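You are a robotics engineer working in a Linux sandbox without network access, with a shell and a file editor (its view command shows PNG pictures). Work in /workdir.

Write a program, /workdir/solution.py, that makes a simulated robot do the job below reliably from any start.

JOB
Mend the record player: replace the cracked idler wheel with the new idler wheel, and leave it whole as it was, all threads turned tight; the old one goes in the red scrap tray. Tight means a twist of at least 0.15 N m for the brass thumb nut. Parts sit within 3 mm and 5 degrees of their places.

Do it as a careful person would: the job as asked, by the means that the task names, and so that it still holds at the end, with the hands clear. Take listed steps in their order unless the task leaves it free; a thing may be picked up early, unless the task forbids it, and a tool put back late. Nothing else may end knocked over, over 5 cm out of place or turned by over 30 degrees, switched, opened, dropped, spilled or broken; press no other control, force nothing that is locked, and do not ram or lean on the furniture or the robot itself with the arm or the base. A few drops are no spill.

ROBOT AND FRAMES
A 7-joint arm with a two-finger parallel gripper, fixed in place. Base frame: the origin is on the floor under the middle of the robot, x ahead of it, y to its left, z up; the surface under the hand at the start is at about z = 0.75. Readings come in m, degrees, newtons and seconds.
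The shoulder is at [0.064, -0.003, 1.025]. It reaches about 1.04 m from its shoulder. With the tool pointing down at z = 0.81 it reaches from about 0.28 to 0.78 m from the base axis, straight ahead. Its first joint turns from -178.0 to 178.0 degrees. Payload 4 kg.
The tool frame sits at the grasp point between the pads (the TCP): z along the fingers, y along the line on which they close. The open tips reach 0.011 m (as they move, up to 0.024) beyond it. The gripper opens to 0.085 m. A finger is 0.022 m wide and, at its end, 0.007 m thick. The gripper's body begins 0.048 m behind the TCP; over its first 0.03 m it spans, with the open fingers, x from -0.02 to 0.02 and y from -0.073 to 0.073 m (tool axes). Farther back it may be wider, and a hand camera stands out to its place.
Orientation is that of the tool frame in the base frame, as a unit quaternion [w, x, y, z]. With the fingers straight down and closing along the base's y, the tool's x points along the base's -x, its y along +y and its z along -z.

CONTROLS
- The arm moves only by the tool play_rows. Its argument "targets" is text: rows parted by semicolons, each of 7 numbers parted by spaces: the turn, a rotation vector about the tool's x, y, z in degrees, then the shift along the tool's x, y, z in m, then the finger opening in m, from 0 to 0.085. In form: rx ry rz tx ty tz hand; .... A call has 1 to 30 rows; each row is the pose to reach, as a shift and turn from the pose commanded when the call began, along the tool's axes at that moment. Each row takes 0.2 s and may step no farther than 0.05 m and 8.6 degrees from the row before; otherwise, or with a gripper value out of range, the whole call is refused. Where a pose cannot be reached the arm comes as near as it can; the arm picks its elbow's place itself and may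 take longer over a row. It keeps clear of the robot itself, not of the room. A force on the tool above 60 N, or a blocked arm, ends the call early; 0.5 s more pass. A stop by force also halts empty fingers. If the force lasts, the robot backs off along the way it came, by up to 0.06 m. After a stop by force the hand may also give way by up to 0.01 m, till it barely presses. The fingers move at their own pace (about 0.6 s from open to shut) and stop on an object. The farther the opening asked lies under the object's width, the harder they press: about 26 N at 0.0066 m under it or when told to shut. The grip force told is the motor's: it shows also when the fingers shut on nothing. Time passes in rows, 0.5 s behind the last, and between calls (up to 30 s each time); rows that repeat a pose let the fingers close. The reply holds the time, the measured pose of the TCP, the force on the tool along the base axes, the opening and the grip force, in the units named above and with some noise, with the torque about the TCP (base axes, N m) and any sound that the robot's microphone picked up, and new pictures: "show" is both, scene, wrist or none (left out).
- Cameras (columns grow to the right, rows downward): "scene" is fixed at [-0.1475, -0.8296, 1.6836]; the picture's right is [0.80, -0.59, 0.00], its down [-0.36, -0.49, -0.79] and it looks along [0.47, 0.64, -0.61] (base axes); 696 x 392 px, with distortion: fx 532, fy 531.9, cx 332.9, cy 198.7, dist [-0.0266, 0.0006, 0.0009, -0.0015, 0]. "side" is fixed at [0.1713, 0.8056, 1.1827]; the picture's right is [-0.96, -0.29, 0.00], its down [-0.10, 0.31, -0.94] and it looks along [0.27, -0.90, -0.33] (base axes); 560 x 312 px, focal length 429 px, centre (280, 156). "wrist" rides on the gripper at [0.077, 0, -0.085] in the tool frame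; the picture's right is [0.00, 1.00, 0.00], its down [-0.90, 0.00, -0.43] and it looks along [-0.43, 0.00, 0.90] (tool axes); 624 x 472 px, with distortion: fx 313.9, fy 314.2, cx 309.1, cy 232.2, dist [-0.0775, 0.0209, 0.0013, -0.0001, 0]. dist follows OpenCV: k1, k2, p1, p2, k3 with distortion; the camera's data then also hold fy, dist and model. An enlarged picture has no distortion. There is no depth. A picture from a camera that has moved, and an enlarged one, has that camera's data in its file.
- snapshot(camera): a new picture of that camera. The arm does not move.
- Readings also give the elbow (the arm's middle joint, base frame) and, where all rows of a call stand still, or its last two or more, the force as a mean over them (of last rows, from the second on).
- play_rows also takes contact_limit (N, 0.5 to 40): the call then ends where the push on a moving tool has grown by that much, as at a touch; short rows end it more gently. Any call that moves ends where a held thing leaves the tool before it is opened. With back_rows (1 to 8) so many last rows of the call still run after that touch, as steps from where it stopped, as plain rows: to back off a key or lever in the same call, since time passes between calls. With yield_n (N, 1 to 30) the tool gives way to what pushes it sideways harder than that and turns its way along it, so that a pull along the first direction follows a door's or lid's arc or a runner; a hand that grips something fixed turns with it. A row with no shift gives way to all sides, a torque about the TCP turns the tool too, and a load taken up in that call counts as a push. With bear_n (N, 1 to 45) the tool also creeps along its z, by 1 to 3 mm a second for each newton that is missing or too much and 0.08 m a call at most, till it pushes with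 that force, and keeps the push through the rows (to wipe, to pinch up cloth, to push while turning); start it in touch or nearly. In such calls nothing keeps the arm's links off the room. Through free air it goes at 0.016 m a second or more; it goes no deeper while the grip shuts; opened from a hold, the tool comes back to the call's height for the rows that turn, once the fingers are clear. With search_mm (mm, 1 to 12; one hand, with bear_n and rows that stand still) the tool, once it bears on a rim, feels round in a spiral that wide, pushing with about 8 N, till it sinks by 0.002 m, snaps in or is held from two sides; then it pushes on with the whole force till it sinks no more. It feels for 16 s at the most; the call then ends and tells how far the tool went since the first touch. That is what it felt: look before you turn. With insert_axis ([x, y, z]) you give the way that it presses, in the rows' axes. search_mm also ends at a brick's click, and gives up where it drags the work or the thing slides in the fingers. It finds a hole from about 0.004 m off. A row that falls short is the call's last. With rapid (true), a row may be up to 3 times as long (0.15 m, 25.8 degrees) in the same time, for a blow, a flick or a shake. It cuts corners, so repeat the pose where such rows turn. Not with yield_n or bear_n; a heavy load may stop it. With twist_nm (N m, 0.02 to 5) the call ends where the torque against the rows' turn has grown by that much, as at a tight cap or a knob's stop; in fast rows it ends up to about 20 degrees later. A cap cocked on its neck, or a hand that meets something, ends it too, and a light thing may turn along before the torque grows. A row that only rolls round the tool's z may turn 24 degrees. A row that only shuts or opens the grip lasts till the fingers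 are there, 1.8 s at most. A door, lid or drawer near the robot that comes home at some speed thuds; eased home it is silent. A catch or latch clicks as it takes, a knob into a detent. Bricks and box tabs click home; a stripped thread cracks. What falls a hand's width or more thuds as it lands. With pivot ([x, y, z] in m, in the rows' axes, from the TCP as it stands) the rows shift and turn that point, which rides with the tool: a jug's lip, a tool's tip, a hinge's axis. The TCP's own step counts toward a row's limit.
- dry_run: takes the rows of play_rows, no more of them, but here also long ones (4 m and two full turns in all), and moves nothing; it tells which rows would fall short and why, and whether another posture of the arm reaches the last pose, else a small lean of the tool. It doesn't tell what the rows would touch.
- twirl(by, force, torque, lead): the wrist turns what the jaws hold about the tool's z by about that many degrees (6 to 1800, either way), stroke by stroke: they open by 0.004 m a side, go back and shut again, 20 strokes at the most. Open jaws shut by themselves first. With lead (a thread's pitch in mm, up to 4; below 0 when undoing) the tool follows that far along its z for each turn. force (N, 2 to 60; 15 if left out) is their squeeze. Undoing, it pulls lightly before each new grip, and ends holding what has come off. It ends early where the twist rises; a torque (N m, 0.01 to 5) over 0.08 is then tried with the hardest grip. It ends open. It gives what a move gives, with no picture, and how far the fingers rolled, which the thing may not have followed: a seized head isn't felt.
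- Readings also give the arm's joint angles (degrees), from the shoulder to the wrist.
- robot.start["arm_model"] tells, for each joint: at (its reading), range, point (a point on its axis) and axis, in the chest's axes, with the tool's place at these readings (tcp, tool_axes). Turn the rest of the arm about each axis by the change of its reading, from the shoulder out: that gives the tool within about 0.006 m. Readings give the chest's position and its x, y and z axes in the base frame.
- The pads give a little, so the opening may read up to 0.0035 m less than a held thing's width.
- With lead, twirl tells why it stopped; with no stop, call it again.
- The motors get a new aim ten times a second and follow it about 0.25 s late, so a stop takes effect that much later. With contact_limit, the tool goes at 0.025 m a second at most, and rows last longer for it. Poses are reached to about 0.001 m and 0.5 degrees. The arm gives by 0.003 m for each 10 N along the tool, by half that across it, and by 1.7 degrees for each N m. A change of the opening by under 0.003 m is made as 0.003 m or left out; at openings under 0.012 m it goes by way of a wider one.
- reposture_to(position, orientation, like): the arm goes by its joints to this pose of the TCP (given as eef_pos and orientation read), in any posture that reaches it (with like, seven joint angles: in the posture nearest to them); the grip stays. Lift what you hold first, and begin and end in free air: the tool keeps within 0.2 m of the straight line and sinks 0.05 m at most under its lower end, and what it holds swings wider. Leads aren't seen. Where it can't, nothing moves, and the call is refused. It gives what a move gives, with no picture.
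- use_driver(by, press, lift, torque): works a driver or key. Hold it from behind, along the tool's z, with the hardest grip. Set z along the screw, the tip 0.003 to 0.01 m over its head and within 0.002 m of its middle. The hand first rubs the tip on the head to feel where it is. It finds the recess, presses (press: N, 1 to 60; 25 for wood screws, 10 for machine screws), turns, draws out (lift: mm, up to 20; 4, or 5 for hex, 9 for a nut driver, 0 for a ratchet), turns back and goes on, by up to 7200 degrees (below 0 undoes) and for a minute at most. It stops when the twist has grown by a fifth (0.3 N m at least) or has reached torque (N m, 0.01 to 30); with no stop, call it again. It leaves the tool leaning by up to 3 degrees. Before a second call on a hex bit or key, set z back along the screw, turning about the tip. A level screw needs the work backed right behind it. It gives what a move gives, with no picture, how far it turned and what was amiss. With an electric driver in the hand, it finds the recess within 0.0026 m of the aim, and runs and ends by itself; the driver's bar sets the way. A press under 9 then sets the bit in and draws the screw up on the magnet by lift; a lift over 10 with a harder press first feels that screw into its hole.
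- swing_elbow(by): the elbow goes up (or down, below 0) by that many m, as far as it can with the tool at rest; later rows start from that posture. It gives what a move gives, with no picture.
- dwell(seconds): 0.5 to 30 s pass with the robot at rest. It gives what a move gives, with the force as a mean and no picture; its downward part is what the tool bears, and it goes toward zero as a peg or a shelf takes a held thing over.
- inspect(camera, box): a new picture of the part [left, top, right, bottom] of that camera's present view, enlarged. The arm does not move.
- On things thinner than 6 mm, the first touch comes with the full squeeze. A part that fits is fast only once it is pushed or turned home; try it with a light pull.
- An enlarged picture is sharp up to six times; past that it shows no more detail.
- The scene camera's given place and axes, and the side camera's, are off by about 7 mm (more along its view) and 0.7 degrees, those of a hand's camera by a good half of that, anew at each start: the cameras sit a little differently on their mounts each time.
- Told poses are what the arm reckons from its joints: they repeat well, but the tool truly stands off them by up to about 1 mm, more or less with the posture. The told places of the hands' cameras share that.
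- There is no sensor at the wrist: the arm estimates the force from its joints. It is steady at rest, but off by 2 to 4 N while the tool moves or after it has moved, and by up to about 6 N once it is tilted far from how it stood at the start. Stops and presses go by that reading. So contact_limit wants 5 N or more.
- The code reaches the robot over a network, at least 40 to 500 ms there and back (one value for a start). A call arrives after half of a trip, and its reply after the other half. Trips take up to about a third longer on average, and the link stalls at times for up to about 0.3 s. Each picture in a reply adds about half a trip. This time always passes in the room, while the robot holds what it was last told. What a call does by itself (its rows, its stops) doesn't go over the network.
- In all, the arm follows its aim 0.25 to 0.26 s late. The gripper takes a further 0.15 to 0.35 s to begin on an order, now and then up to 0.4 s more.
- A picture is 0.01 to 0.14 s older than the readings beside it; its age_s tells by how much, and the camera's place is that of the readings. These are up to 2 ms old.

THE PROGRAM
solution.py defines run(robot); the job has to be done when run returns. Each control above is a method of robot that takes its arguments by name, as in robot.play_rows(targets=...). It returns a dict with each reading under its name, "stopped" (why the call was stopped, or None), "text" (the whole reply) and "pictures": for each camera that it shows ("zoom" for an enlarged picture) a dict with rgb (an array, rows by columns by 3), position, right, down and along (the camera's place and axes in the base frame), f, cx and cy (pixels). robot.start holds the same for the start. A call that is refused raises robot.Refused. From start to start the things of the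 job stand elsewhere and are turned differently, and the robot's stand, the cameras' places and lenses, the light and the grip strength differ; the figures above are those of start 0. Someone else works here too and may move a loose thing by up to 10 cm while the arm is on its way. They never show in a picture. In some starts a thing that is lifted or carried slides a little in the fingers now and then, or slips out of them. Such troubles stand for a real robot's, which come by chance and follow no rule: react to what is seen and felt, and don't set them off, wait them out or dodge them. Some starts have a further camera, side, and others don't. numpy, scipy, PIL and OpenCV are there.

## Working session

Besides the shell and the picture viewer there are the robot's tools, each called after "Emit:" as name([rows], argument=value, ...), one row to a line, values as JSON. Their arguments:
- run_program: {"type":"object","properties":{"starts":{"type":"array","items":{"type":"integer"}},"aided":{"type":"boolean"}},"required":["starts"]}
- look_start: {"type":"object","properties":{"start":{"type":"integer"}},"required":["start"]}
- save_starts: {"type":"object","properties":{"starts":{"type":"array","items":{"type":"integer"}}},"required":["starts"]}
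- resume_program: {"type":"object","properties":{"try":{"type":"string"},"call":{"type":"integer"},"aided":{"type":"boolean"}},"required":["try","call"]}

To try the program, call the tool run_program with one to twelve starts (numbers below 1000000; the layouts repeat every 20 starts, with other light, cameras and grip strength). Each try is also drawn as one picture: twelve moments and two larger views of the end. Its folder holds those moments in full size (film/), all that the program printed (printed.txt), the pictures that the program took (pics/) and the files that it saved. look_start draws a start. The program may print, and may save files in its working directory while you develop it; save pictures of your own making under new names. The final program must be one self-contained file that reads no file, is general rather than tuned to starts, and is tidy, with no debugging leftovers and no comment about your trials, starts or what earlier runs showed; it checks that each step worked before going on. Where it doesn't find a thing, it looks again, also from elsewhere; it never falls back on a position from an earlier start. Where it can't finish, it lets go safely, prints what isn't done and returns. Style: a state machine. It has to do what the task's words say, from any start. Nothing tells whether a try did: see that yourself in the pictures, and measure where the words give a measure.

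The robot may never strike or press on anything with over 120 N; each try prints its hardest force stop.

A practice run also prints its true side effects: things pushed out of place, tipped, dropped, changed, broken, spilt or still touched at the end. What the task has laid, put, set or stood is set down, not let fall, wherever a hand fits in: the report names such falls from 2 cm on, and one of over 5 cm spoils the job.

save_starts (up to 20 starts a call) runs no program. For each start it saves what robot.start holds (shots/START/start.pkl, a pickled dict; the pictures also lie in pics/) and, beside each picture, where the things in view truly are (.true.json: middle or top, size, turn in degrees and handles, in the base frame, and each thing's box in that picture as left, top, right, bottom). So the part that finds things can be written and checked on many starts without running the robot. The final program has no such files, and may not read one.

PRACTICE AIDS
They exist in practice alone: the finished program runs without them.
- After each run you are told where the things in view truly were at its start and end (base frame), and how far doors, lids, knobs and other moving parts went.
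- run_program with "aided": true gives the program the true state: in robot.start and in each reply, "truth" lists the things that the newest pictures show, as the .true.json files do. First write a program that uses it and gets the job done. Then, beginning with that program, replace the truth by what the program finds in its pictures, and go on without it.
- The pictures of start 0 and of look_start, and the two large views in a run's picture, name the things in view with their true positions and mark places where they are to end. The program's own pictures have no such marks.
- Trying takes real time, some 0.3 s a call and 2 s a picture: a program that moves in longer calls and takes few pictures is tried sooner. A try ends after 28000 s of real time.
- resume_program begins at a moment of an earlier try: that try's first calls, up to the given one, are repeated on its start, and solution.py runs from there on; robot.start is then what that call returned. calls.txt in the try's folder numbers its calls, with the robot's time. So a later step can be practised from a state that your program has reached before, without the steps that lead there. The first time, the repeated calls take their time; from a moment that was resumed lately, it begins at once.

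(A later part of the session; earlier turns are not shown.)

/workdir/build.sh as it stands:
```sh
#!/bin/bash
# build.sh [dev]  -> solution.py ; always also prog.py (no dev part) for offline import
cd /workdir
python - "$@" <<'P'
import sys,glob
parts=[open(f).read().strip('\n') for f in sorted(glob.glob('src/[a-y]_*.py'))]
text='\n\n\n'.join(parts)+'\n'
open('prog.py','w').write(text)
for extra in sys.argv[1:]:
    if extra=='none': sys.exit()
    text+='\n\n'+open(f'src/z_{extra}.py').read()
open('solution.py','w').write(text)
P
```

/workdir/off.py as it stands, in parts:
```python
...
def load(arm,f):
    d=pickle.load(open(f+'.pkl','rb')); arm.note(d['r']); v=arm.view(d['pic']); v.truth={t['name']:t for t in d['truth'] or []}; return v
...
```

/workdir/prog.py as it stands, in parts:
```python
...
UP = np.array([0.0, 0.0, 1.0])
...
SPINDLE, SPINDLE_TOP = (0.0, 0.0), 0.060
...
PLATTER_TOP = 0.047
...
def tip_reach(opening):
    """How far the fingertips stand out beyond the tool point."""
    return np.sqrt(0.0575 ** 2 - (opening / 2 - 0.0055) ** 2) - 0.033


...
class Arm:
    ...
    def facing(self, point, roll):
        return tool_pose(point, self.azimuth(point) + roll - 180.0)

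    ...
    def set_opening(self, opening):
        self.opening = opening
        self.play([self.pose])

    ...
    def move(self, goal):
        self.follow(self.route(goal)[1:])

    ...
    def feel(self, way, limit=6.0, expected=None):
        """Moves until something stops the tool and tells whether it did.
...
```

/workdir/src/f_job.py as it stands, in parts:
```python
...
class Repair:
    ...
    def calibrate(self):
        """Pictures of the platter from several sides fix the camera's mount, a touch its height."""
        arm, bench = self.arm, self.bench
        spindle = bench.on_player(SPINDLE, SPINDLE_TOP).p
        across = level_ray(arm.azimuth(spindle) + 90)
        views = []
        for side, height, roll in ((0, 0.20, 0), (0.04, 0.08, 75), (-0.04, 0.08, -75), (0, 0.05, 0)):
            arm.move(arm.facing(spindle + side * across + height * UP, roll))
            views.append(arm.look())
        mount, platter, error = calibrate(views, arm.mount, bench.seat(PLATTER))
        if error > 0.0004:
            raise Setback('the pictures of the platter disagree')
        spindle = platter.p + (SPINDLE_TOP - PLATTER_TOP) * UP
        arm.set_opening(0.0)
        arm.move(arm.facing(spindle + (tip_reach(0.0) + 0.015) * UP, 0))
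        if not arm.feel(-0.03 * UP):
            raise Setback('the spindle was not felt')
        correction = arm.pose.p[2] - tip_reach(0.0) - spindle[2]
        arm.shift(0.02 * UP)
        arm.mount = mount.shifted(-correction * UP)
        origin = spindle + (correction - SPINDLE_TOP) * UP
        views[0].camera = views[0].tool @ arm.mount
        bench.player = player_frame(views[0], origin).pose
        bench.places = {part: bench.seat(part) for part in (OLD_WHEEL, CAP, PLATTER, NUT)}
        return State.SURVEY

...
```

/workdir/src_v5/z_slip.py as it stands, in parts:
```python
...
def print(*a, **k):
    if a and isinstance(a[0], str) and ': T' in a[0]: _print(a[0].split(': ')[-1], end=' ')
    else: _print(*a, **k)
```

```bash
cd /workdir && ./build.sh && cmp solution.py solution_038.py && grep -h " mount " runs/*/log.txt | awk '{print $(NF-2),$(NF-1),$NF}' | sort -u | tr '\n' ';'; echo; cat src/d_bench.py src/e_worker.py
```

```text
[-0.1 -1.8 2.9];[-0.2 -0.5 -0.5];[-0.2 -0.7 4.4];[-0.2 3.5 -4.2];[-0.3 2.0 7.9];[-0.4 3.3 -4.1];[-0.4 3.5 -3.9];[-0.5 -0.5 -2.2];[-0.5 1.9 8.1];[-0.5 2.2 7.8];[-0.5 3.5 -3.9];[-0.6 3.9 3.9];[-0.7 -0.7 -3.2];[-0.7 -1.1 4.8];[-0.7 -1.8 -1.1];[-0.8 -1.2 8.6];[-0.8 -1.5 8.7];[-0.9 -1.2 8.5];[-0.9 -1.5 8.9];[-1.0 4.4 4.2];[-1.2 -5.8 9.4];[-1.2 2.6 3.8];[-1.2 3.0 3.7];[-1.2 4.6 2.3];[-1.3 -0.8 -5.7];[-1.4 2.6 3.8];[-1.6 -2.6 -1.2];[-1.6 2.8 3.7];[-1.8 0.7 10.7];[-1.9 1.9 6.3];[-2.2 -2.7 -0.7];[-2.3 5.1 0.4];[-3.4 2.8 2.2];[-4.6 5.0 6.3];[-4.6 5.1 6.1];[-4.6 5.5 6.2];[-5.0 -0.7 7.6];[-5.0 -0.8 7.7];[-5.1 -0.7 7.6];[-5.4 -4.7 3.3];[-5.5 -0.5 7.6];[-5.5 -4.4 3.0];[-6.3 2.7 -0.7];[-6.3 2.9 -0.8];[-6.6 0.6 -3.1];[0.1 -0.2 4.7];[0.4 0.4 5.8];[0.7 -0.7 3.4];[0.7 -2.0 5.6];[0.7 3.5 -1.6];[0.8 -3.4 4.6];[0.8 2.5 8.5];[0.9 0.7 0.3];[0.9 2.6 8.3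];[0.9 2.8 1.4];[1.0 0.2 -6.0];[1.0 2.4 8.4];[1.1 0.4 -6.0];[1.2 -3.4 5.2];[1.3 -1.2 0.5];[1.3 0.9 3.9];[1.3 1.7 6.5];[1.3 1.8 6.2];[1.7 2.8 5.6];[1.8 -1.6 2.6];[1.8 0.6 4.0];[2.1 0.5 4.2];[2.4 -2.5 -0.8];[2.8 -5.2 10.3];[3.1 1.4 -5.0];[3.2 -1.0 3.8];[3.3 1.4 -5.0];[3.4 -3.8 5.7];[3.5 -3.1 1.0];[3.5 1.7 -5.3];[3.7 -1.1 1.3];[3.8 -0.1 2.0];[3.8 3.1 0.9];[3.9 -0.9 2.2];[3.9 3.0 -1.3];[4.0 -3.7 5.8];[4.1 3.2 -1.4];[4.3 3.0 -1.1];[4.4 1.8 2.3];[5.1 0.4 9.0];[5.2 -0.1 1.6];[5.2 -0.2 1.7];[6.2 3.8 9.9];[6.4 3.7 10.0];
# ---------------------------------------------------------------------------------------------
# What is known of the bench
# ---------------------------------------------------------------------------------------------

CLUTTER_HEIGHT = 0.044
CLEARANCE = 0.012
FINGER_ROOM = 0.007
SURE, FAIR, DOUBTFUL = 0.7, 0.55, 0.42


class Bench:
    """The last known poses of the player, the tray and the parts, and the room between them."""

    def __init__(self):
        self.player = self.tray = self.platter_rest = None
        self.places = {}

    @property
    def table(self):
        return self.player.p[2] - DECK_HEIGHT

    def on_player(self, xy, height=0.0):
        return self.player @ Pose((*xy, height))

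    def over_player(self, point):
        return Block(self.on_player(BODY_MIDDLE), BODY_HALF).distance(point) < 0

    def move_player(self, player):
        """Notes a new pose of the player, which takes along what lies on it."""
        for part, pose in self.places.items():
            if self.over_player(pose.p):
                self.places[part] = player @ self.player.inverse() @ pose
        self.player = player

    def note(self, part, pose):
        """Notes where a part was seen. The platter on its spindle also tells where the player stands."""
        offset = pose.p - self.seat(part).p
        if part is PLATTER and pose.tilt < 3 and abs(offset[2]) < 0.003 and np.linalg.norm(offset) < 0.02:
            self.move_player(self.player.shifted(offset * (1, 1, 0)))
        self.places[part] = pose

    def seat(self, part):
        return self.player @ Pose(SEATS[part])

    def rest(self, part):
        """Where a part is set aside."""
        return self.platter_rest if part is PLATTER else self.on_player(RESTS[part], part.height)

    def pin_length(self, part):
        """How far a part has to rise from its seat to come off its pin."""
        return PIN_TOPS[part] - SEATS[part][2] + part.height

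    def height_on_pin(self, part):
        """How far a part lies above its seat, or None if it is not on its pin."""
        pose, seat = self.places.get(part), self.seat(part)
        if pose is None or apart(pose.p, seat.p) > 0.002 or pose.tilt > 4:
            return None
        return pose.p[2] - seat.p[2]

    def is_seated(self, part):
        height = self.height_on_pin(part)
        return height is not None and -0.004 < height < 0.0018

    def in_tray(self, part):
        """Whether a part's middle lies between the tray's walls and under its rim."""
        if part not in self.places:
            return False
        offset = np.abs(self.tray.inward(middle_of(part, self.places[part])))
        return all(offset < (*TRAY_HALF, TRAY_RIM - TRAY_FLOOR))

    def landmarks(self):
        """The rings that show where the player stands, in its own frame."""
        return DECK_RINGS if self.height_on_pin(PLATTER) is None else PLATTER_RINGS

    def fit_player(self, view):
        """The player's pose near the last known one. The platter alone does not tell its turn."""
        rings = self.landmarks()
        spread, angles = (TURNED, (0, -4, 4, -8, 8)) if rings is DECK_RINGS else (LYING_FLAT, (0,))
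        guesses = [Pose(self.player.p, turn(UP, angle) @ self.player.R) for angle in angles]
        return best_of(fit_rings(view, rings, guess, spread, 0.003) for guess in guesses)

    def tone_arm(self):
        return Block(self.on_player(ARM_MIDDLE, ARM_TOP), ARM_HALF)

    def blocks(self, but):
        """The obstacles on the table, but for one part."""
        at = self.on_player
        blocks = [Block(at(BODY_MIDDLE), BODY_HALF), self.tone_arm(),
                  Block(at(SPINDLE, SPINDLE_TOP), radius=0.003), Block(at(POST, POST_TOP), radius=0.003),
                  Block(at(SPINDLE, COLLAR.top), radius=COLLAR.radius),
                  Block(at(MOTOR, MOTOR_TOP), radius=0.004)]
        blocks += [Block(at(knob, KNOB_TOP), radius=0.012) for knob in KNOBS]
        if self.tray:
            walls = [(side * way * TRAY_HALF, (1 - way) * TRAY_HALF) for way in np.eye(2) for side in (-1, 1)]
            blocks += [Block(self.tray @ Pose((*middle, TRAY_RIM - TRAY_FLOOR)), half, 0.003)
                       for middle, half in walls]
        for part, pose in self.places.items():
            if part is not but:
                slope = np.sin(np.radians(pose.tilt))
                steps = [(part.width / 2, 0.0), (part.radius, part.rings[0].top)]
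                blocks += [Block(Pose(pose.p + (z + slope * r) * UP), radius=r) for r, z in steps]
        return blocks

    def ground(self, part, point):
        """The height of what a part would lie on under a point."""
        return max([self.table] + [block.top for block in self.blocks(part) if block.distance(point) < 0])

    def resting_points(self, view, part, point, height):
        """The points on a line of sight that lie at some height over what may bear a part."""
        points = [(block, view.at_height(point, block.top + height)) for block in self.blocks(part)]
        points = [point for block, point in points if block.distance(point) < 0.002]
        return points + [view.at_height(point, self.table + height)]

    def may_show_at(self, view, part, pose):
        """Whether a part may lie at a pose and, if it is small, be neither hidden nor the tone arm."""
        middle = middle_of(part, pose)
        floor = self.player.p[2] if self.over_player(middle) else self.table
        if not -0.006 < middle[2] - 0.5 * part.height - floor < 0.075:
            return False
        if not part.underside:
            return True
        sight = middle + np.arange(0.002, 0.09, 0.003)[:, None] * unit(view.camera.p - middle)
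        hidden = any(np.any((block.distance(sight) < 0) & (sight[:, 2] < block.top))
                     for block in self.blocks(part) if block.radius + block.half[0] > 0.005)
        return not hidden and self.tone_arm().distance(middle) > 0

    def safe_height(self, tool, opening, part=None, hold=None):
        """The least height at which the tool and a part that it holds pass over everything."""
        points = tool.outward(hand_points(opening))
        margins = np.full(len(points), 0.02)
        if part:
            pose = tool @ hold.inverse()
            points = np.vstack([points, (*pose.p[:2], lowest_of(part, pose))])
            margins = np.append(margins, part.radius + 0.02)
        lifts = [block.top - points[block.distance(points) < margins, 2].min(initial=9.0)
                 for block in self.blocks(part)]
        if not self.over_player(tool.p):
            lifts.append(self.table + CLUTTER_HEIGHT - points[:, 2].min())
        return tool.p[2] + max(lifts) + CLEARANCE

    def room(self, tool, part):
        """The room that is left round a hand at a part, counted up to FINGER_ROOM."""
        points = tool.outward(np.vstack([hand_points(part.opening), hand_points(part.width)]))
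        floor = Block(Pose((0, 0, self.table + TRAY_FLOOR * self.in_tray(part) - 0.002)), radius=2.0)
        return min(block.distance(points[points[:, 2] < block.top]).min(initial=FINGER_ROOM)
                   for block in self.blocks(part) + [floor])

    def plain_fits(self, view, part, pose):
        """Fits of a part near a pose: on its pin, and lying flat or on its side."""
        rings, seat, sight = part.rings[:2], self.seat(part).p, pose.p - view.camera.p
        if apart(pose.p, seat) < 0.005:
            nearest = pose.p + sight * ((seat - pose.p)[:2] @ sight[:2]) / (sight[:2] @ sight[:2])
            yield fit_rings(view, rings, Pose((*seat[:2], nearest[2]), turn(UP, bearing(sight))), ON_A_PIN)
        height, R, spread = part.height, np.eye(3), LYING_FLAT
        if pose.tilt > 50:
            height, R, spread = part.radius, turn(UP, bearing(pose.axis)) @ turn((0, 1, 0), 90), ON_ITS_SIDE
        yield best_of(fit_rings(view, rings, Pose(point, R), spread)
                      for point in self.resting_points(view, part, pose.p, height))

    def measure(self, view, part, guess):
        """A part's pose near a guess. Seen edge on, it is taken to have toppled away from its pin."""
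        match = fit_rings(view, part.rings[:2], face_on(view, part, guess), ANY_TILT)
        if not part.underside:
            return Match(flipped(part, match.pose), match.support) if match.pose.tilt > 100 else match
        pose, share = plainest(match, self.plain_fits(view, part, match.pose))
        if unit(view.camera.p - pose.p) @ pose.axis < 0.3:
            inverted = (pose.p - self.seat(part).p) @ pose.axis < 0
        else:
            inverted = shows_underside(view, part, pose)
        return Match(flipped(part, pose) if inverted else pose, share)

    def sightings(self, view, part, centres, reach, count, expected=()):
        """Matches of a part, the surest first. It is looked for as expected, upright, then otherwise.

        A small part that is expected to lean is also fitted with that lean, which does not show face on.
        """
        doubtful = []
        for turns, bonus in (([], 0.1), (UPRIGHT, 0.05), (TURNS[part], 0.0)):
            many = count * (1 + len(turns) // 20)
            guesses = likely_poses(view, part.rings[:2], centres, reach, many, turns) if turns else expected
            matches = [self.measure(view, part, guess) for guess in guesses]
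            if part.underside and not turns:
                leaning = [guess for guess in guesses if 15 < guess.tilt < 70]
                matches += [fit_rings(view, part.rings[:2], guess, ANY_HEIGHT, 0.001) for guess in leaning]
            matches = [m for m in matches if m.support > DOUBTFUL and self.may_show_at(view, part, m.pose)
                       and has_its_colours(view, part, m.pose)]
            yield from sorted((m for m in matches if m.support >= SURE), key=lambda m: -m.support)
            doubtful += [(m.support + bonus, m) for m in matches if m.support < SURE]
        yield from (match for _, match in sorted(doubtful, key=lambda entry: -entry[0]))
# ---------------------------------------------------------------------------------------------
# Looking for parts and handling them
# ---------------------------------------------------------------------------------------------

LOOKOUT_HEIGHT = 0.32
HOVER = 0.026
MAX_TWIRLS = 8
ROUND_THE_PLAYER = [(x, y) for y in (0.10, -0.10, 0.30) for x in (-0.22, 0.32, 0.05, -0.44, 0.54)]
ROLLS = range(-150, 151, 10)
USABLE_LEAN, RIGHTING_LEAN = 28, 55


class Worker:
    """Finds, takes, carries and fits parts, and checks each of these."""

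    def __init__(self, arm, bench):
        self.arm, self.bench = arm, bench
        self.hold = None
        self.misses, self.lost_at = [], None

    def forget_troubles(self):
        self.misses, self.lost_at = [], None

    def travel(self, goal):
        """Goes over what is in the way: level with an empty hand, and low with a part."""
        arm = self.arm
        route = arm.route(goal)
        opening = arm.held.width if arm.held else arm.opening
        safe = np.array([self.bench.safe_height(pose, opening, arm.held, self.hold) for pose in route])
        safe = np.minimum(np.maximum.accumulate(safe), np.maximum.accumulate(safe[::-1])[::-1])
        safe = np.maximum(safe, (min if arm.held else max)(arm.pose.p[2], goal.p[2]))
        if apart(arm.pose.p, goal.p) > 0.002 or len(route) > 4:
            route = [arm.within_reach(Pose((*pose.p[:2], z), pose.R)) for pose, z in zip(route, safe)]
            arm.follow(route)
        arm.move(goal)

    def look_down_on(self, point):
        """Goes where the camera overlooks the table round a point, above all that stands there."""
        arm = self.arm
        if not arm.held:
            arm.opening = FULL_OPENING
        height = self.bench.table + LOOKOUT_HEIGHT
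        out = np.clip(apart(point, arm.shoulder) + 0.03, 0.33, 0.68)
        place = arm.shoulder + out * level_ray(arm.azimuth(point))
        arm.rise_to(height)
        arm.move(arm.within_reach(arm.facing((*place[:2], height), 0)))

    def lookouts(self, first=None):
        """Overlooks one point of the table after another, by their distance from a first one."""
        points = [self.bench.on_player(xy, -DECK_HEIGHT).p for xy in ROUND_THE_PLAYER]
        if first is not None:
            points.append(np.array([*first[:2], self.bench.table]))
            points.sort(key=lambda point: apart(point, first))
        for point in points:
            self.look_down_on(point)
            yield point

    def sighting_near(self, part, guess):
        """The surest match in an enlarged picture, but no doubtful one that has misled twice."""
        view = self.arm.zoom(middle_of(part, guess), part.radius + 0.015)
        for match in self.bench.sightings(view, part, [guess.p], 0.01, 8, [guess]):
            if match.support >= SURE or sum(apart(match.pose.p, miss) < 0.015 for miss in self.misses) < 2:
                return match
        return None

    def pick_out(self, view, part, point, reach):
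        """The best match of a part in a picture from above, as an enlarged picture confirms it."""
        bench, tried, found = self.bench, [], []
        levels = (0.01, DECK_HEIGHT + 0.01, DECK_HEIGHT + 0.045)
        centres = [np.array([*point[:2], bench.table + part.height + z]) for z in levels]
        for guess, _ in bench.sightings(view, part, centres, reach, 60):
            if all(np.linalg.norm(guess.p - other) > part.radius for other in tried):
                tried.append(guess.p)
                found += filter(None, [self.sighting_near(part, guess)])
            if len(tried) == 8 or found and best_of(found).support >= SURE:
                break
        return best_of(found) if found else None

    def search(self, part):
        """Looks for a part where it was lost, then all round. A doubtful match needs a second viewpoint."""
        reach = min(0.10 + 4 * part.radius, 0.25)
        self.lost_at = self.lost_at or self.arm.pose
        for point in self.lookouts(self.lost_at.p):
            match = self.pick_out(self.arm.zoom(point + 0.03 * UP, reach), part, point, reach + 0.03)
            if match and match.support < SURE:
                self.look_down_on(match.pose.p + 0.12 * level_ray(bearing(match.pose.p - point)))
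                match = self.sighting_near(part, match.pose)
            if match:
                self.bench.note(part, match.pose)
                return
        self.misses.clear()
        raise Setback(f'the {part.name} is nowhere to be seen')

    def search_tray(self):
        for point in self.lookouts(self.bench.tray.p):
            tray = find_tray(self.arm.look(), point, 0.3)
            if tray:
                self.bench.tray = tray
                return
        raise Setback('the scrap tray is nowhere to be seen')

    def track_player(self):
        """Corrects the player's pose from where the hand is; finds it anew if it has been moved."""
        bench = self.bench
        match = bench.fit_player(self.arm.look())
        if match.support > 0.35:
            bench.move_player(Pose((*match.pose.p[:2], bench.player.p[2]), match.pose.R))
            return
        for _ in self.lookouts(bench.player.p):
            player = find_player(self.arm.look(), bench.landmarks(), bench.player.p, 0.15)
            if player:
                bench.move_player(player)
                break
        raise Setback('the player did not show where it had been')

    def visit_player(self):
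        """Goes to see where the player stands."""
        self.travel(self.arm.facing(self.bench.on_player(SPINDLE, SPINDLE_TOP + 2 * HOVER).p, 0))
        self.track_player()

    def stance(self, part, frame, holds, rolls=ROLLS):
        """The tool's pose for one of these holds in a part's frame that leaves the fingers most room."""
        arm, options = self.arm, []
        liked = (0, 0, 50, -50, 90)[len(self.misses) % 5]
        for rank, hold in enumerate(holds):
            for roll in rolls:
                tool = Pose(frame.p, tip_over(frame.axis) @ turn(UP, arm.azimuth(frame.p) + roll)) @ hold
                merit = self.bench.room(tool, part) - 0.00003 * abs(roll - liked) - 0.0025 * rank / len(holds)
                options.append((merit - (not arm.reaches(tool.shifted(2 * HOVER * UP))), tool))
        return arm.within_reach(max(options, key=lambda option: option[0])[1])

    def grip_along_axis(self, part, pose):
        frame = pose if pose.tilt > 3 else Pose(pose.p)
        holds = [usual_hold(part, lean).shifted((shift, 0, 0))
                 for shift in ((0.0, 0.006, -0.006) if self.misses else (0.0,))
                 for lean in range(part.lean, 25, 4)]
        return self.stance(part, frame, holds), frame.axis

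    def grip_from_above(self, part, pose):
        """For a toppled part: with the camera at its top, and with a lean that helps to right it."""
        top = middle_of(part, pose) + (0.5 * part.height - 0.002 * np.sin(np.radians(pose.tilt))) * UP
        holds = [usual_hold(part, lean - pose.tilt / 9).shifted((shift, 0, 0))
                 for shift in np.roll((0.0, 0.004, 0.008, -0.005), -len(self.misses))
                 for lean in (0, 10, -8)]
        rolls = (-90, 90) if pose.tilt > 165 else [wrap(bearing(pose.axis) - self.arm.azimuth(pose.p))]
        return self.stance(part, Pose(top), holds, rolls), UP

    def approach(self, part):
        """The tool's poses over a part, clear of what stands near, and round it. Misses vary them."""
        bench, pose = self.bench, self.bench.places[part]
        toppled = part is not PLATTER and pose.tilt > 15
        grip, way = (self.grip_from_above if toppled else self.grip_along_axis)(part, pose)
        if toppled and pose.tilt < 45 and (len(self.misses) % 3 == 2 or bench.room(grip, part) < 0):
            grip, way = self.grip_along_axis(part, pose)
        hovers = [grip.shifted(height * way) for height in HOVER + 0.01 * np.arange(6)]
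        return next((hover for hover in hovers if bench.room(hover.shifted(-0.005 * UP), part) > 0.003),
                    hovers[-1]), grip

    def is_hemmed_in(self, part):
        return len(self.misses) > 1 or self.bench.room(self.approach(part)[1], part) < 0

    def look_at(self, part):
        """Measures a part that is expected under the hand, and tells whether it lies as expected."""
        guess = self.bench.places.pop(part)
        match = self.sighting_near(part, guess)
        if match:
            self.bench.note(part, match.pose)
        if not match or match.support < FAIR or match.pose.axis @ guess.axis < 0.9:
            self.misses.append(guess.p)
            return False
        return apart(match.pose.p, guess.p) < 0.004

    def hover_over(self, part):
        """Brings the open hand over a part, wherever that is by now."""
        for _ in range(6):
            if part not in self.bench.places:
                self.search(part)
            self.arm.opening = part.opening
            self.travel(self.approach(part)[0])
            if self.bench.height_on_pin(part) is not None:
                self.track_player()
            if self.look_at(part):
                return
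        raise Setback(f'the {part.name} does not show from close by')

    def straddle(self, part):
        """Lowers the open fingers round a part."""
        self.hover_over(part)
        arm, (hover, grip) = self.arm, self.approach(part)
        arm.move(hover)
        arm.feel(grip.p - arm.pose.p)
        if np.linalg.norm(arm.pose.p - grip.p) > 0.003:
            self.misses.append(grip.p)
            raise Setback(f'the fingers met something beside the {part.name}')

    def close_on(self, part):
        self.arm.set_opening(0.0)
        if not self.arm.grips(part):
            self.misses.append(self.arm.pose.p)
            self.arm.set_opening(part.opening)
            raise Setback(f'the fingers did not close on the {part.name}')

    def lift(self, part):
        """Draws a gripped part off its pin or its support."""
        bench, arm = self.bench, self.arm
        height = bench.height_on_pin(part)
        pose = bench.places.pop(part)
        x = unit(np.cross(pose.axis, arm.pose.R[:, 1]))
        self.hold = Pose(pose.p, np.c_[x, np.cross(pose.axis, x), pose.axis]).inverse() @ arm.pose
        arm.held, arm.opening, arm.sounds = part, 0.0, ''
        self.forget_troubles()
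        way = CLEARANCE + (0.0 if height is None else bench.pin_length(part) - height)
        if arm.shift(way * UP, contact_limit=30):
            raise Setback(f'the {part.name} is stuck')

    def put_down(self):
        """Sets the held part down by touch alone to be gripped anew, turned toward upright if need be."""
        arm, bench, part = self.arm, self.bench, self.arm.held
        hold = usual_hold(part, np.clip(wrap(lean_of(self.hold) - 90) + 90, -20, RIGHTING_LEAN))
        spot = bench.on_player(REGRIP_SPOT)
        spot.p[2] = bench.ground(part, spot.p) + part.height
        tool = self.stance(part, bench.platter_rest, [hold]) if part is PLATTER else spot @ hold
        self.travel(tool.shifted(2.5 * CLEARANCE * UP))
        if not arm.feel(-5 * CLEARANCE * UP):
            raise Setback(f'nothing was felt under the {part.name}')
        self.let_go()

    def turn_nut(self, direction, **options):
        """Turns the straddled nut some way, and withdraws unless it has come off in the fingers."""
        arm = self.arm
        stopped = arm.twirl(by=1800 * direction, lead=1000 * THREAD_PITCH * direction, **options)
        if direction < 0 and arm.grips(NUT):
            self.bench.places[NUT] = arm.pose @ usual_hold(NUT, 0).inverse()
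            self.lift(NUT)
        else:
            arm.shift(HOVER * UP)
        arm.raise_elbow()
        return stopped

    def take(self, part):
        """Ends with the part held clear of its place; the nut is unscrewed if it is on the spindle."""
        arm = self.arm
        for _ in range(MAX_TWIRLS):
            if arm.held is part and abs(lean_of(self.hold)) < USABLE_LEAN:
                return
            if arm.held is part:
                self.put_down()
            self.straddle(part)
            height = self.bench.height_on_pin(NUT) if part is NUT else None
            if height is None or height > THREAD_LENGTH - THREAD_PITCH:
                self.close_on(part)
                if height is None or arm.comes_away():
                    self.lift(part)
                    continue
            self.turn_nut(-1, force=25)
        raise Setback(f'the {part.name} has not come off')

    def held_pose(self):
        return self.arm.pose @ self.hold.inverse()

    def check_hold(self):
        """Measures how the part lies in the fingers, in which it may have slid or tipped."""
        arm, part, expected = self.arm, self.arm.held, self.held_pose()
        view = arm.zoom(expected.p, part.radius + 0.012)
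        turns = [expected.R @ turn((0, 1, 0), tilt) for tilt in (0, -15, 15, -30, 30)]
        guesses = [expected] + likely_poses(view, part.rings[:2], [expected.p], 0.012, 3, turns)
        matches = [fit_rings(view, part.rings, guess, IN_THE_HAND) for guess in guesses
                   if abs(expected.inward(guess.p)[1]) < 0.003]
        free = max(matches, key=lambda match: match.support + 0.05 * (match is matches[0]))
        if free.support < 0.35 or not arm.grips(part):
            raise Setback(f'the {part.name} does not lie between the pads')
        spreads = (UNMOVED, SLID) if part.underside else ()
        best = plainest(free, (fit_rings(view, part.rings, expected, spread) for spread in spreads))
        self.hold = best.pose.inverse() @ arm.pose

    def bring_over(self, target, height, watch=lambda: None):
        """Holds the part level over target(), which watch() may correct once the hand is there."""
        arm, part = self.arm, self.arm.held
        self.travel(arm.within_reach(self.stance(part, target(), [self.hold]).shifted(height * UP)))
        for _ in range(3):
            watch()
            self.check_hold()
            held = self.held_pose()
            level = Pose(target().p + height * UP, tip_over(held.axis).T @ held.R)
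            arm.move(arm.within_reach(level @ self.hold))
            if apart(held.p, level.p) < 0.003 and held.tilt < 4:
                return

    def let_go(self):
        """Takes the push off the part, opens the fingers and draws them up."""
        arm, part = self.arm, self.arm.held
        arm.ease_off()
        pose = self.held_pose()
        self.bench.places[part] = pose if pose.tilt > 60 else Pose(pose.p)
        arm.held = None
        arm.set_opening(part.opening)
        arm.shift(HOVER * UP)

    def set_down(self, target, watch=lambda: None):
        """Sets the held part down by touch and looks that it lies there."""
        part = self.arm.held
        self.bring_over(target, 0.015 if self.bench.over_player(target().p) else 0.055, watch)
        way = self.held_pose().p[2] - target().p[2]
        if not self.arm.feel(-(way + 0.010) * UP, expected=way - 0.002):
            raise Setback(f'nothing was felt under the {part.name}')
        if self.held_pose().p[2] - target().p[2] > 0.005:
            raise Setback(f'the {part.name} met something on its way down')
        self.let_go()
        if not self.look_at(part):
            raise Setback(f'the {part.name} does not lie where it was set down')

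    def set_aside(self, part):
        self.take(part)
        self.set_down(lambda: self.bench.rest(part))

    def slide_on(self, part, short=0.0):
        """Lowers a part onto its pin until it stands no more than short above its seat."""
        arm, bench = self.arm, self.bench
        self.take(part)
        self.bring_over(lambda: bench.seat(part), bench.pin_length(part) + CLEARANCE,
                        (lambda: None) if part is PLATTER else self.track_player)

        def left():
            return self.held_pose().p[2] - bench.seat(part).p[2] - short

        arm.feel(-(left() + 0.004) * UP, expected=left() - 0.0015)
        if left() > 0.003:
            arm.press(9, search_mm=4)
            arm.feel(-(left() + 0.004) * UP, expected=left() - 0.0015)
        if not -0.004 - short < left() < 0.003:
            raise Setback(f'the {part.name} did not go onto its pin')

    def leave_seated(self):
        part = self.arm.held
        self.let_go()
        if not (self.look_at(part) and self.bench.is_seated(part)):
            raise Setback(f'the {part.name} does not sit in its place')
```

View /workdir/runs/040_start3120/film.png

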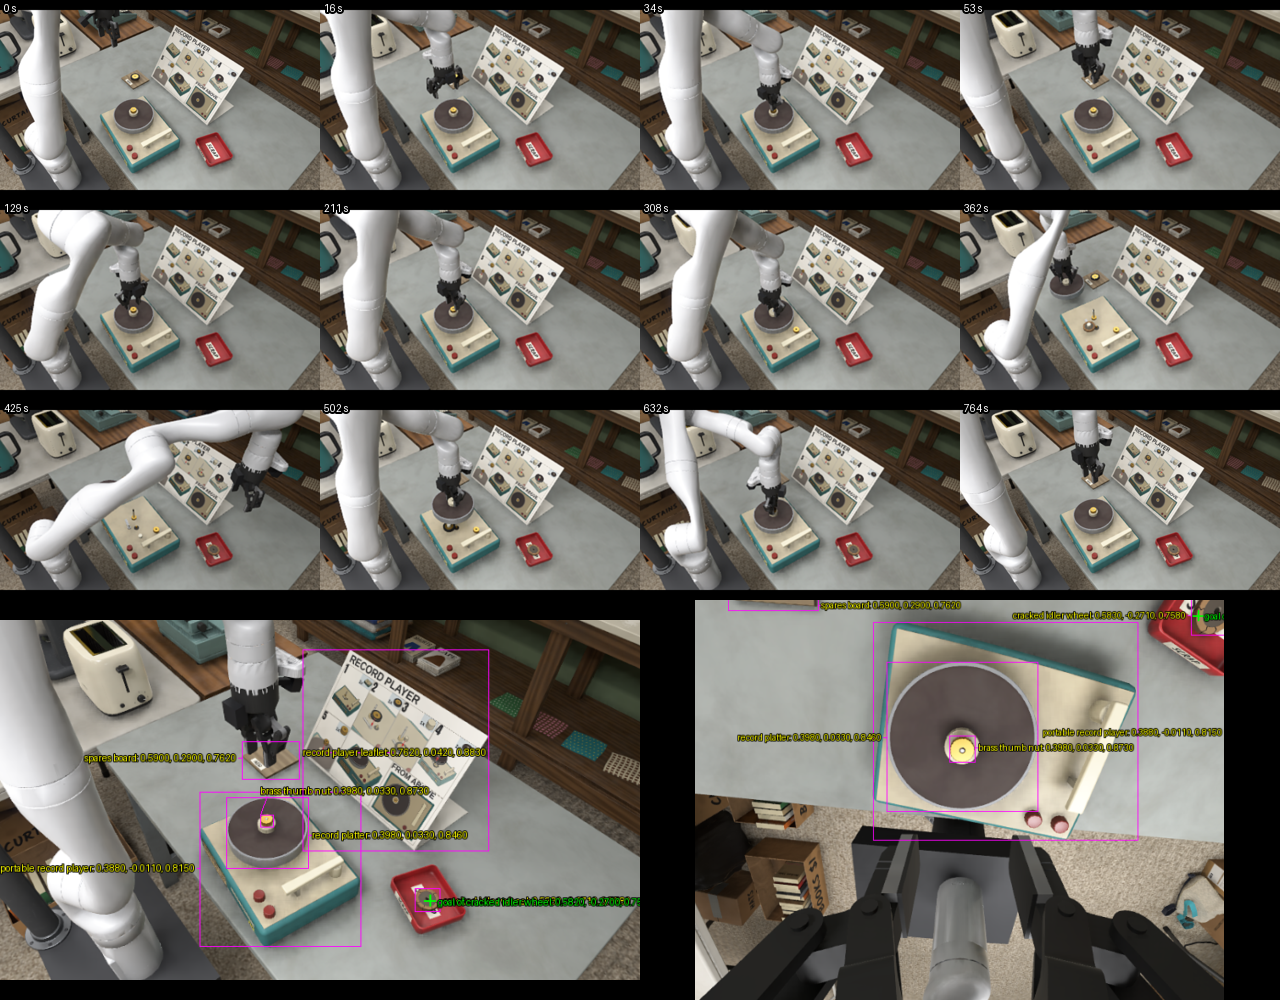

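```bash
cd /workdir && cp -r src src_v6 && python - <<'P'
p='src/f_job.py'; s=open(p).read()
old='''        spindle = platter.p + (SPINDLE_TOP - PLATTER_TOP) * UP
        arm.set_opening(0.0)
        arm.move(arm.facing(spindle + (tip_reach(0.0) + 0.015) * UP, 0))
        if not arm.feel(-0.03 * UP):
'''
new='''        spindle, rough = platter.p + (SPINDLE_TOP - PLATTER_TOP) * UP, spindle
        low, high = sorted((spindle[2], rough[2]))
        arm.set_opening(0.0)
        arm.move(arm.facing((*spindle[:2], high + tip_reach(0.0) + 0.02), 0))
        if not arm.feel((low - high - 0.04) * UP):
'''
assert old in s; open(p,'w').write(s.replace(old,new))
P
./build.sh dev; awk '$2>300 && $2<400' runs/040_start3120/calls.txt | awk '{printf "%s:%s:%s ", $1,$2,$4}'
```

```text
67:301.2:play_rows 68:302.3:play_rows 69:302.6:snapshot 70:303.0:inspect 71:304.4:play_rows 72:306.3:play_rows 73:308.3:play_rows 74:311.8:play_rows 75:317.0:play_rows 76:317.9:play_rows 77:319.1:play_rows 78:319.4:inspect 79:320.7:play_rows 80:323.8:play_rows 81:324.8:play_rows 82:325.8:play_rows 83:327.1:play_rows 84:328.5:play_rows 85:328.8:inspect 86:330.2:play_rows 87:333.2:play_rows 88:334.2:play_rows 89:335.1:play_rows 90:336.5:play_rows 91:337.7:play_rows 92:339.7:play_rows 93:340.7:play_rows 94:341.7:play_rows 95:343.1:play_rows 96:344.2:play_rows 97:347.6:play_rows 98:348.8:play_rows 99:349.0:snapshot 100:352.3:play_rows 101:354.1:play_rows 102:354.4:inspect 103:355.9:play_rows 104:357.7:play_rows 105:359.6:play_rows 106:360.9:play_rows 107:362.4:play_rows 108:362.7:inspect 109:364.1:play_rows 110:367.5:play_rows 111:368.9:play_rows 112:370.0:play_rows 113:370.3:inspect 114:374.4:play_rows 115:375.6:play_rows 116:375.8:snapshot 117:376.3:inspect 118:377.7:play_rows 119:379.6:play_rows 120:381.1:play_rows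 121:382.7:play_rows 122:384.9:play_rows 123:386.1:play_rows 124:386.4:inspect 125:387.7:play_rows 126:389.5:play_rows 127:390.9:play_rows 128:392.0:play_rows 129:392.3:inspect 130:394.4:play_rows 131:395.6:play_rows 132:395.9:snapshot 133:396.3:inspect 134:397.8:play_rows 135:399.6:play_rows 
```

Emit:
run_program(starts=[3120,2015], aided=true)

```text
start 3120: the program ran to its end; ended at 716 s after 226 calls; force stops 0; side effects: none; picture: runs/042_start3120/film.png
truly, at the start (base frame, m): portable record player middle [0.388, -0.012, 0.815], turned -97.0 degrees; new idler wheel middle [0.59, 0.29, 0.771], turned 180.0 degrees; record platter middle [0.399, 0.032, 0.846], turned -97.0 degrees; brass thumb nut middle [0.399, 0.032, 0.873], turned -97.0 degrees; red scrap tray top [0.582, -0.27, 0.754], turned -109.0 degrees; spares board middle [0.59, 0.29, 0.762], turned -90.0 degrees
truly, at the end (base frame, m): portable record player middle [0.388, -0.011, 0.815], turned -97.0 degrees; new idler wheel middle [0.353, 0.003, 0.83], turned 147.0 degrees; record platter middle [0.399, 0.033, 0.846], turned -99.0 degrees; brass thumb nut middle [0.399, 0.033, 0.873], turned -177.0 degrees; cracked idler wheel middle [0.582, -0.271, 0.758], turned -126.0 degrees; red scrap tray top [0.582, -0.27, 0.754], turned -109.0 degrees; record player leaflet middle [0.762, 0.042, 0.883], turned -91.0 degrees; spares board middle [0.59, 0.29, 0.762], turned -90.0 degrees
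The record player is mended.
calls 226 sim 716 real 1356

start 2015: the program ran to its end; ended at 652 s after 216 calls; force stops 0; side effects: none; picture: runs/042_start2015/film.png
truly, at the start (base frame, m): portable record player middle [0.355, 0.397, 0.815], turned -38.0 degrees; new idler wheel middle [0.389, 0.658, 0.771], turned -135.0 degrees; record platter middle [0.322, 0.429, 0.846], turned -38.0 degrees; brass thumb nut middle [0.322, 0.429, 0.873], turned -38.0 degrees; red scrap tray top [0.749, 0.229, 0.754], turned -72.0 degrees
truly, at the end (base frame, m): portable record player middle [0.354, 0.398, 0.815], turned -38.0 degrees; new idler wheel middle [0.324, 0.374, 0.83], turned -143.0 degrees; record platter middle [0.322, 0.429, 0.846], turned -39.0 degrees; brass thumb nut middle [0.322, 0.429, 0.873], turned 157.0 degrees; cracked idler wheel middle [0.748, 0.229, 0.758], turned -75.0 degrees; red scrap tray top [0.749, 0.229, 0.754], turned -72.0 degrees; spares board middle [0.389, 0.658, 0.762], turned -45.0 degrees
The record player is mended.
calls 216 sim 652 real 1208
```

```bash
cd /workdir && grep -n "mount\|rest" runs/042_start2015/log.txt | head -3; grep -n "STATE REMOVE_PLATTER" -A26 runs/042_start3120/log.txt | cut -c1-250; cat > solution.py <<'P'
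import numpy as np
def run(robot):
    s = robot.start
    print('start', s['stopped'], s['eef_pos'], s['finger_gap'], s['ft_force'], s['joint angles'], s['elbow'])
    def go(dz, **kw):
        r = robot.play_rows(targets=f'0 0 0 0 0 {dz} 0', **kw)
        print(dz, kw, r['t'], r['stopped'], r['eef_pos'], r['ft_force'], r['joint angles'])
    for k in range(4): go(0.0015)
P
```

```text
15: 19   30.9   player [322.7 429.6 820.7] -37.99999999999999 mount [-1.8 1.0 16.8]
22: 26   42.9   tray [749.9 229.1 754.7] 107.6501235961914 rest [-243.8 9.5 -28.0]
64: 66  306.6 STATE REMOVE_PLATTER
65- 67  310.6 remove_platter.set_aside.take.straddle.hover_over.travel.follow.play 13  [399.6 32.1 902.8] F [0.9, -1.1, 1.6] g 0.058 0.1 q [-27, 21, -41, 117, 19, 49, -20]  
66- 68  311.7 remove_platter.set_aside.take.straddle.hover_over.travel.move.follow.play 2  [399.4 32.2 902.9] F [0.6, -0.5, 0.9] g 0.058 0.0 q [-28, 21, -42, 117, 18, 48, -19]  
67- 69  311.7   TRACK [0.1 0.4 0.0] yaw -97.00 support 0.9
68- 70  311.7   LOOK platter True [(0.89, 0)] moved [0.0 0.0 -0.1] tilt 0.1 pin -0.1 | err [0.3 -0.5 -0.6] tilt 0
69- 71  313.9 remove_platter.set_aside.take.straddle.move.follow.play 2  [399.3 32.5 904.1] F [1.0, 0.6, 0.2] g 0.058 0.0 q [-27, 21, -42, 117, 19, 49, -20]  
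70- 72  315.7 remove_platter.set_aside.take.straddle.feel.shift.play 2 {'contact_limit': 6.0} [399.2 32.8 877.1] F [0.1, -0.7, 1.2] g 0.058 0.1 q [-26, 24, -41, 119, 23, 44, -24]  
71- 73  317.6 remove_platter.set_aside.take.close_on.set_opening.play 1  [399.3 32.5 877.4] F [0.4, -1.2, 1.6] g 0.0368 42.2 q [-26, 24, -41, 119, 23, 44, -24]  
72- 74  321.0 remove_platter.set_aside.take.lift.shift.play 4 {'contact_limit': 30} [399.3 32.1 944.0] F [-0.8, 1.2, -3.6] g 0.0368 43.2 q [-31, 17, -45, 113, 14, 56, -16]  
73- 75  326.3 remove_platter.set_aside.set_down.bring_over.travel.follow.play 22  [405.0 282.7 858.3] F [-0.3, -0.3, -2.8] g 0.0368 42.9 q [11, 39, -44, 101, 33, 53, -30]  
74- 76  327.2 remove_platter.set_aside.set_down.bring_over.travel.follow.play 1  [405.3 282.4 859.1] F [-0.3, -0.7, -2.5] g 0.0368 42.6 q [11, 39, -44, 101, 33, 53, -30]  
75- 77  328.4 remove_platter.set_aside.set_down.bring_over.travel.move.follow.play 2  [406.0 281.6 857.2] F [-0.5, -0.2, -1.2] g 0.0368 43.4 q [11, 40, -44, 101, 33, 53, -30]  
76- 78  328.4   HOLD platter slid(tool) [-0.2 0.0 0.0] tilt 0.1 | err(tool) [0.4 0.8 0.8] tilt 0
77- 79  330.0 remove_platter.set_aside.set_down.bring_over.move.follow.play 2  [406.5 282.6 857.6] F [0.9, 0.2, -2.0] g 0.0368 42.9 q [11, 39, -44, 101, 34, 53, -30]  
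78- 80  333.4 remove_platter.set_aside.set_down.feel.shift.play 4 {'contact_limit': 6.0} [406.4 282.7 802.2] F [-1.4, 0.1, -2.6] g 0.0368 43.3 q [14, 45, -40, 104, 39, 46, -34] stopped in row 4: the force on the tool changed by as much as was asked; 
79- 81  334.6 remove_platter.set_aside.set_down.let_go.set_opening.play 1  [406.5 282.8 802.4] F [-1.4, -0.1, 0.0] g 0.0583 0.0 q [14, 45, -40, 104, 39, 46, -34]  
80- 82  335.8 remove_platter.set_aside.set_down.let_go.shift.play 2  [406.9 283.3 828.3] F [0.6, 1.1, -0.4] g 0.0583 0.1 q [13, 42, -42, 103, 36, 49, -32]  
81- 83  335.8   LOOK platter True [(0.92, 0)] moved [1.0 0.4 0.2] tilt 0.2 pin None | err [1.2 -0.0 -0.6] tilt 0
82- 83  335.8 STATE REMOVE_CAP
83- 84  340.1 remove_cap.set_aside.take.straddle.hover_over.travel.follow.play 15  [351.5 2.7 887.5] F [0.4, 1.1, -0.6] g 0.0345 0.2 q [-33, 17, -40, 126, 16, 42, -17]  
84- 85  341.3 remove_cap.set_aside.take.straddle.hover_over.travel.move.follow.play 2  [353.5 2.9 886.6] F [-0.1, 0.1, 0.4] g 0.0345 0.0 q [-32, 17, -40, 126, 16, 42, -18]  
85- 86  341.3   TRACK [-0.1 -0.5 0.0] yaw -97.02 support 0.81
86- 87  341.3   LOOK keeper cap True [(0.78, 0)] moved [0.0 -0.1 -0.1] tilt 0.0 pin -0.1 | err [0.8 -0.7 -0.6] tilt 0
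87- 88  343.5 remove_cap.set_aside.take.straddle.move.follow.play 2  [352.4 1.8 887.9] F [-0.3, -0.5, 0.0] g 0.0345 0.0 q [-34, 16, -40, 126, 16, 42, -17]  
88- 89  345.3 remove_cap.set_aside.take.straddle.feel.shift.play 2 {'contact_limit': 6.0} [352.0 2.5 861.1] F [0.5, -0.9, 0.9] g 0.0345 0.1 q [-30, 20, -37, 129, 20, 36, -21]  
89- 90  346.9 remove_cap.set_aside.take.close_on.set_opening.play 1  [352.5 2.3 861.0] F [-0.8, -0.2, 1.1] g 0.0157 43.4 q [-30, 20, -37, 129, 20, 36, -22]  
90- 91  348.5 remove_cap.set_aside.take.lift.shift.play 2 {'contact_limit': 30} [352.6 2.1 882.4] F [1.0, -1.3, -1.2] g 0.0157 43.1 q [-34, 17, -41, 127, 17, 41, -19]  ['heard: pop']
```

Emit:
resume_program(try="040_start3120", call=80)

```text
start 3120: the program ran to its end; ended at 328 s after 4 calls; force stops 0; side effects: ph platter is still touched; picture: runs/043_start3120/film.png
truly, at the start (base frame, m): portable record player middle [0.388, -0.012, 0.815], turned -97.0 degrees; new idler wheel middle [0.59, 0.29, 0.771], turned 180.0 degrees; record platter middle [0.399, 0.032, 0.846], turned -97.0 degrees; brass thumb nut middle [0.399, 0.032, 0.873], turned -97.0 degrees; red scrap tray top [0.582, -0.27, 0.754], turned -109.0 degrees; spares board middle [0.59, 0.29, 0.762], turned -90.0 degrees
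truly, at the end (base frame, m): portable record player middle [0.388, -0.011, 0.815], turned -97.0 degrees; new idler wheel middle [0.59, 0.29, 0.771], turned 180.0 degrees; record platter middle [0.419, 0.285, 0.771], turned -66.0 degrees; white keeper cap middle [0.352, 0.003, 0.841], turned -97.0 degrees; brass thumb nut middle [0.431, -0.078, 0.826], turned 123.0 degrees; cracked idler wheel middle [0.352, 0.003, 0.83], turned -97.0 degrees; red scrap tray top [0.582, -0.27, 0.754], turned -109.0 degrees; spares board middle [0.59, 0.29, 0.762], turned -90.0 degrees; record player leaflet middle [0.762, 0.042, 0.883], turned -91.0 degrees
start stopped in row 4: the force on the tool changed by as much as was asked; the commanded pose now lies on the row's line, as far along as the tool got [0.4197, 0.2849, 0.8112] 0.0368 [0.2, 1.9, -2.3] [14.3, 45.6, -38.9, 98.2, 34.5, 51.9, -29.5] [0.3502, 0.067, 1.3219]
0.0015 {} 324.8 None [0.4202, 0.285, 0.8111] [0.2, 1.4, 3.0] [14.3, 45.7, -38.8, 98.1, 34.5, 51.9, -29.5]
0.0015 {} 325.8 None [0.4201, 0.285, 0.8111] [0.6, 2.6, 5.0] [14.3, 45.6, -38.8, 98.2, 34.5, 51.8, -29.6]
0.0015 {} 326.7 None [0.42, 0.2849, 0.8111] [-0.2, 1.9, 9.4] [14.3, 45.6, -38.8, 98.3, 34.5, 51.7, -29.6]
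0.0015 {} 327.7 None [0.42, 0.2849, 0.8111] [-0.1, 1.3, 11.3] [14.3, 45.6, -38.8, 98.3, 34.6, 51.6, -29.6]
```

```bash
cd /workdir && ./build.sh && ls runs/040_start3120/pics/*zoom.png | sed -n 6,14p | tr '\n' ' '; python - <<'P'
from PIL import Image
import glob,json
fs=[f for f in sorted(glob.glob('runs/040_start3120/pics/*_zoom.png')) if 78<=int(f.split('/')[-1][:3])<=122]
for f in fs: print(f,json.load(open(f[:-4]+'.json')))
sheet=Image.new('RGB',(624*2,471*2))
for i,f in enumerate(fs[:4]): sheet.paste(Image.open(f),((i%2)*624,(i//2)*471))
sheet.save('/tmp/s.png')
P
```

```text
runs/040_start3120/pics/082_zoom.png runs/040_start3120/pics/086_zoom.png runs/040_start3120/pics/095_zoom.png runs/040_start3120/pics/103_zoom.png runs/040_start3120/pics/121_zoom.png runs/040_start3120/pics/128_zoom.png runs/040_start3120/pics/133_zoom.png runs/040_start3120/pics/137_zoom.png runs/040_start3120/pics/145_zoom.png runs/040_start3120/pics/082_zoom.png {'position': [0.4563, -0.1524, 0.9555], 'right': [-0.9513, -0.3083, 0.0021], 'down': [-0.2771, 0.8578, 0.4329], 'along': [-0.1354, 0.4112, -0.9014], 'f': 1188.3, 'cx': 287.0, 'cy': 111.7, 'age_s': 0.045}
runs/040_start3120/pics/086_zoom.png {'position': [0.4768, 0.0383, 0.9886], 'right': [0.1001, -0.995, -0.0031], 'down': [-0.9001, -0.0919, 0.4258], 'along': [-0.424, -0.0399, -0.9047], 'f': 337.8, 'cx': 305.3, 'cy': 213.8, 'age_s': 0.027}
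runs/040_start3120/pics/095_zoom.png {'position': [0.4801, 0.3281, 0.9425], 'right': [0.6177, -0.7864, -0.0012], 'down': [-0.7096, -0.558, 0.4302], 'along': [-0.339, -0.2649, -0.9027], 'f': 290.7, 'cx': 308.9, 'cy': 232.9, 'age_s': 0.033}
runs/040_start3120/pics/103_zoom.png {'position': [0.485, 0.3323, 0.9387], 'right': [0.616, -0.7876, -0.001], 'down': [-0.6961, -0.545, 0.4673], 'along': [-0.3687, -0.2873, -0.8841], 'f': 290.7, 'cx': 308.9, 'cy': 232.9, 'age_s': 0.044}
runs/040_start3120/pics/121_zoom.png {'position': [0.4787, 0.3275, 0.9228], 'right': [0.6187, -0.7857, -0.0006], 'down': [-0.7092, -0.5588, 0.4299], 'along': [-0.3381, -0.2655, -0.9029], 'f': 337.7, 'cx': 302.9, 'cy': 213.9, 'age_s': 0.051}
```

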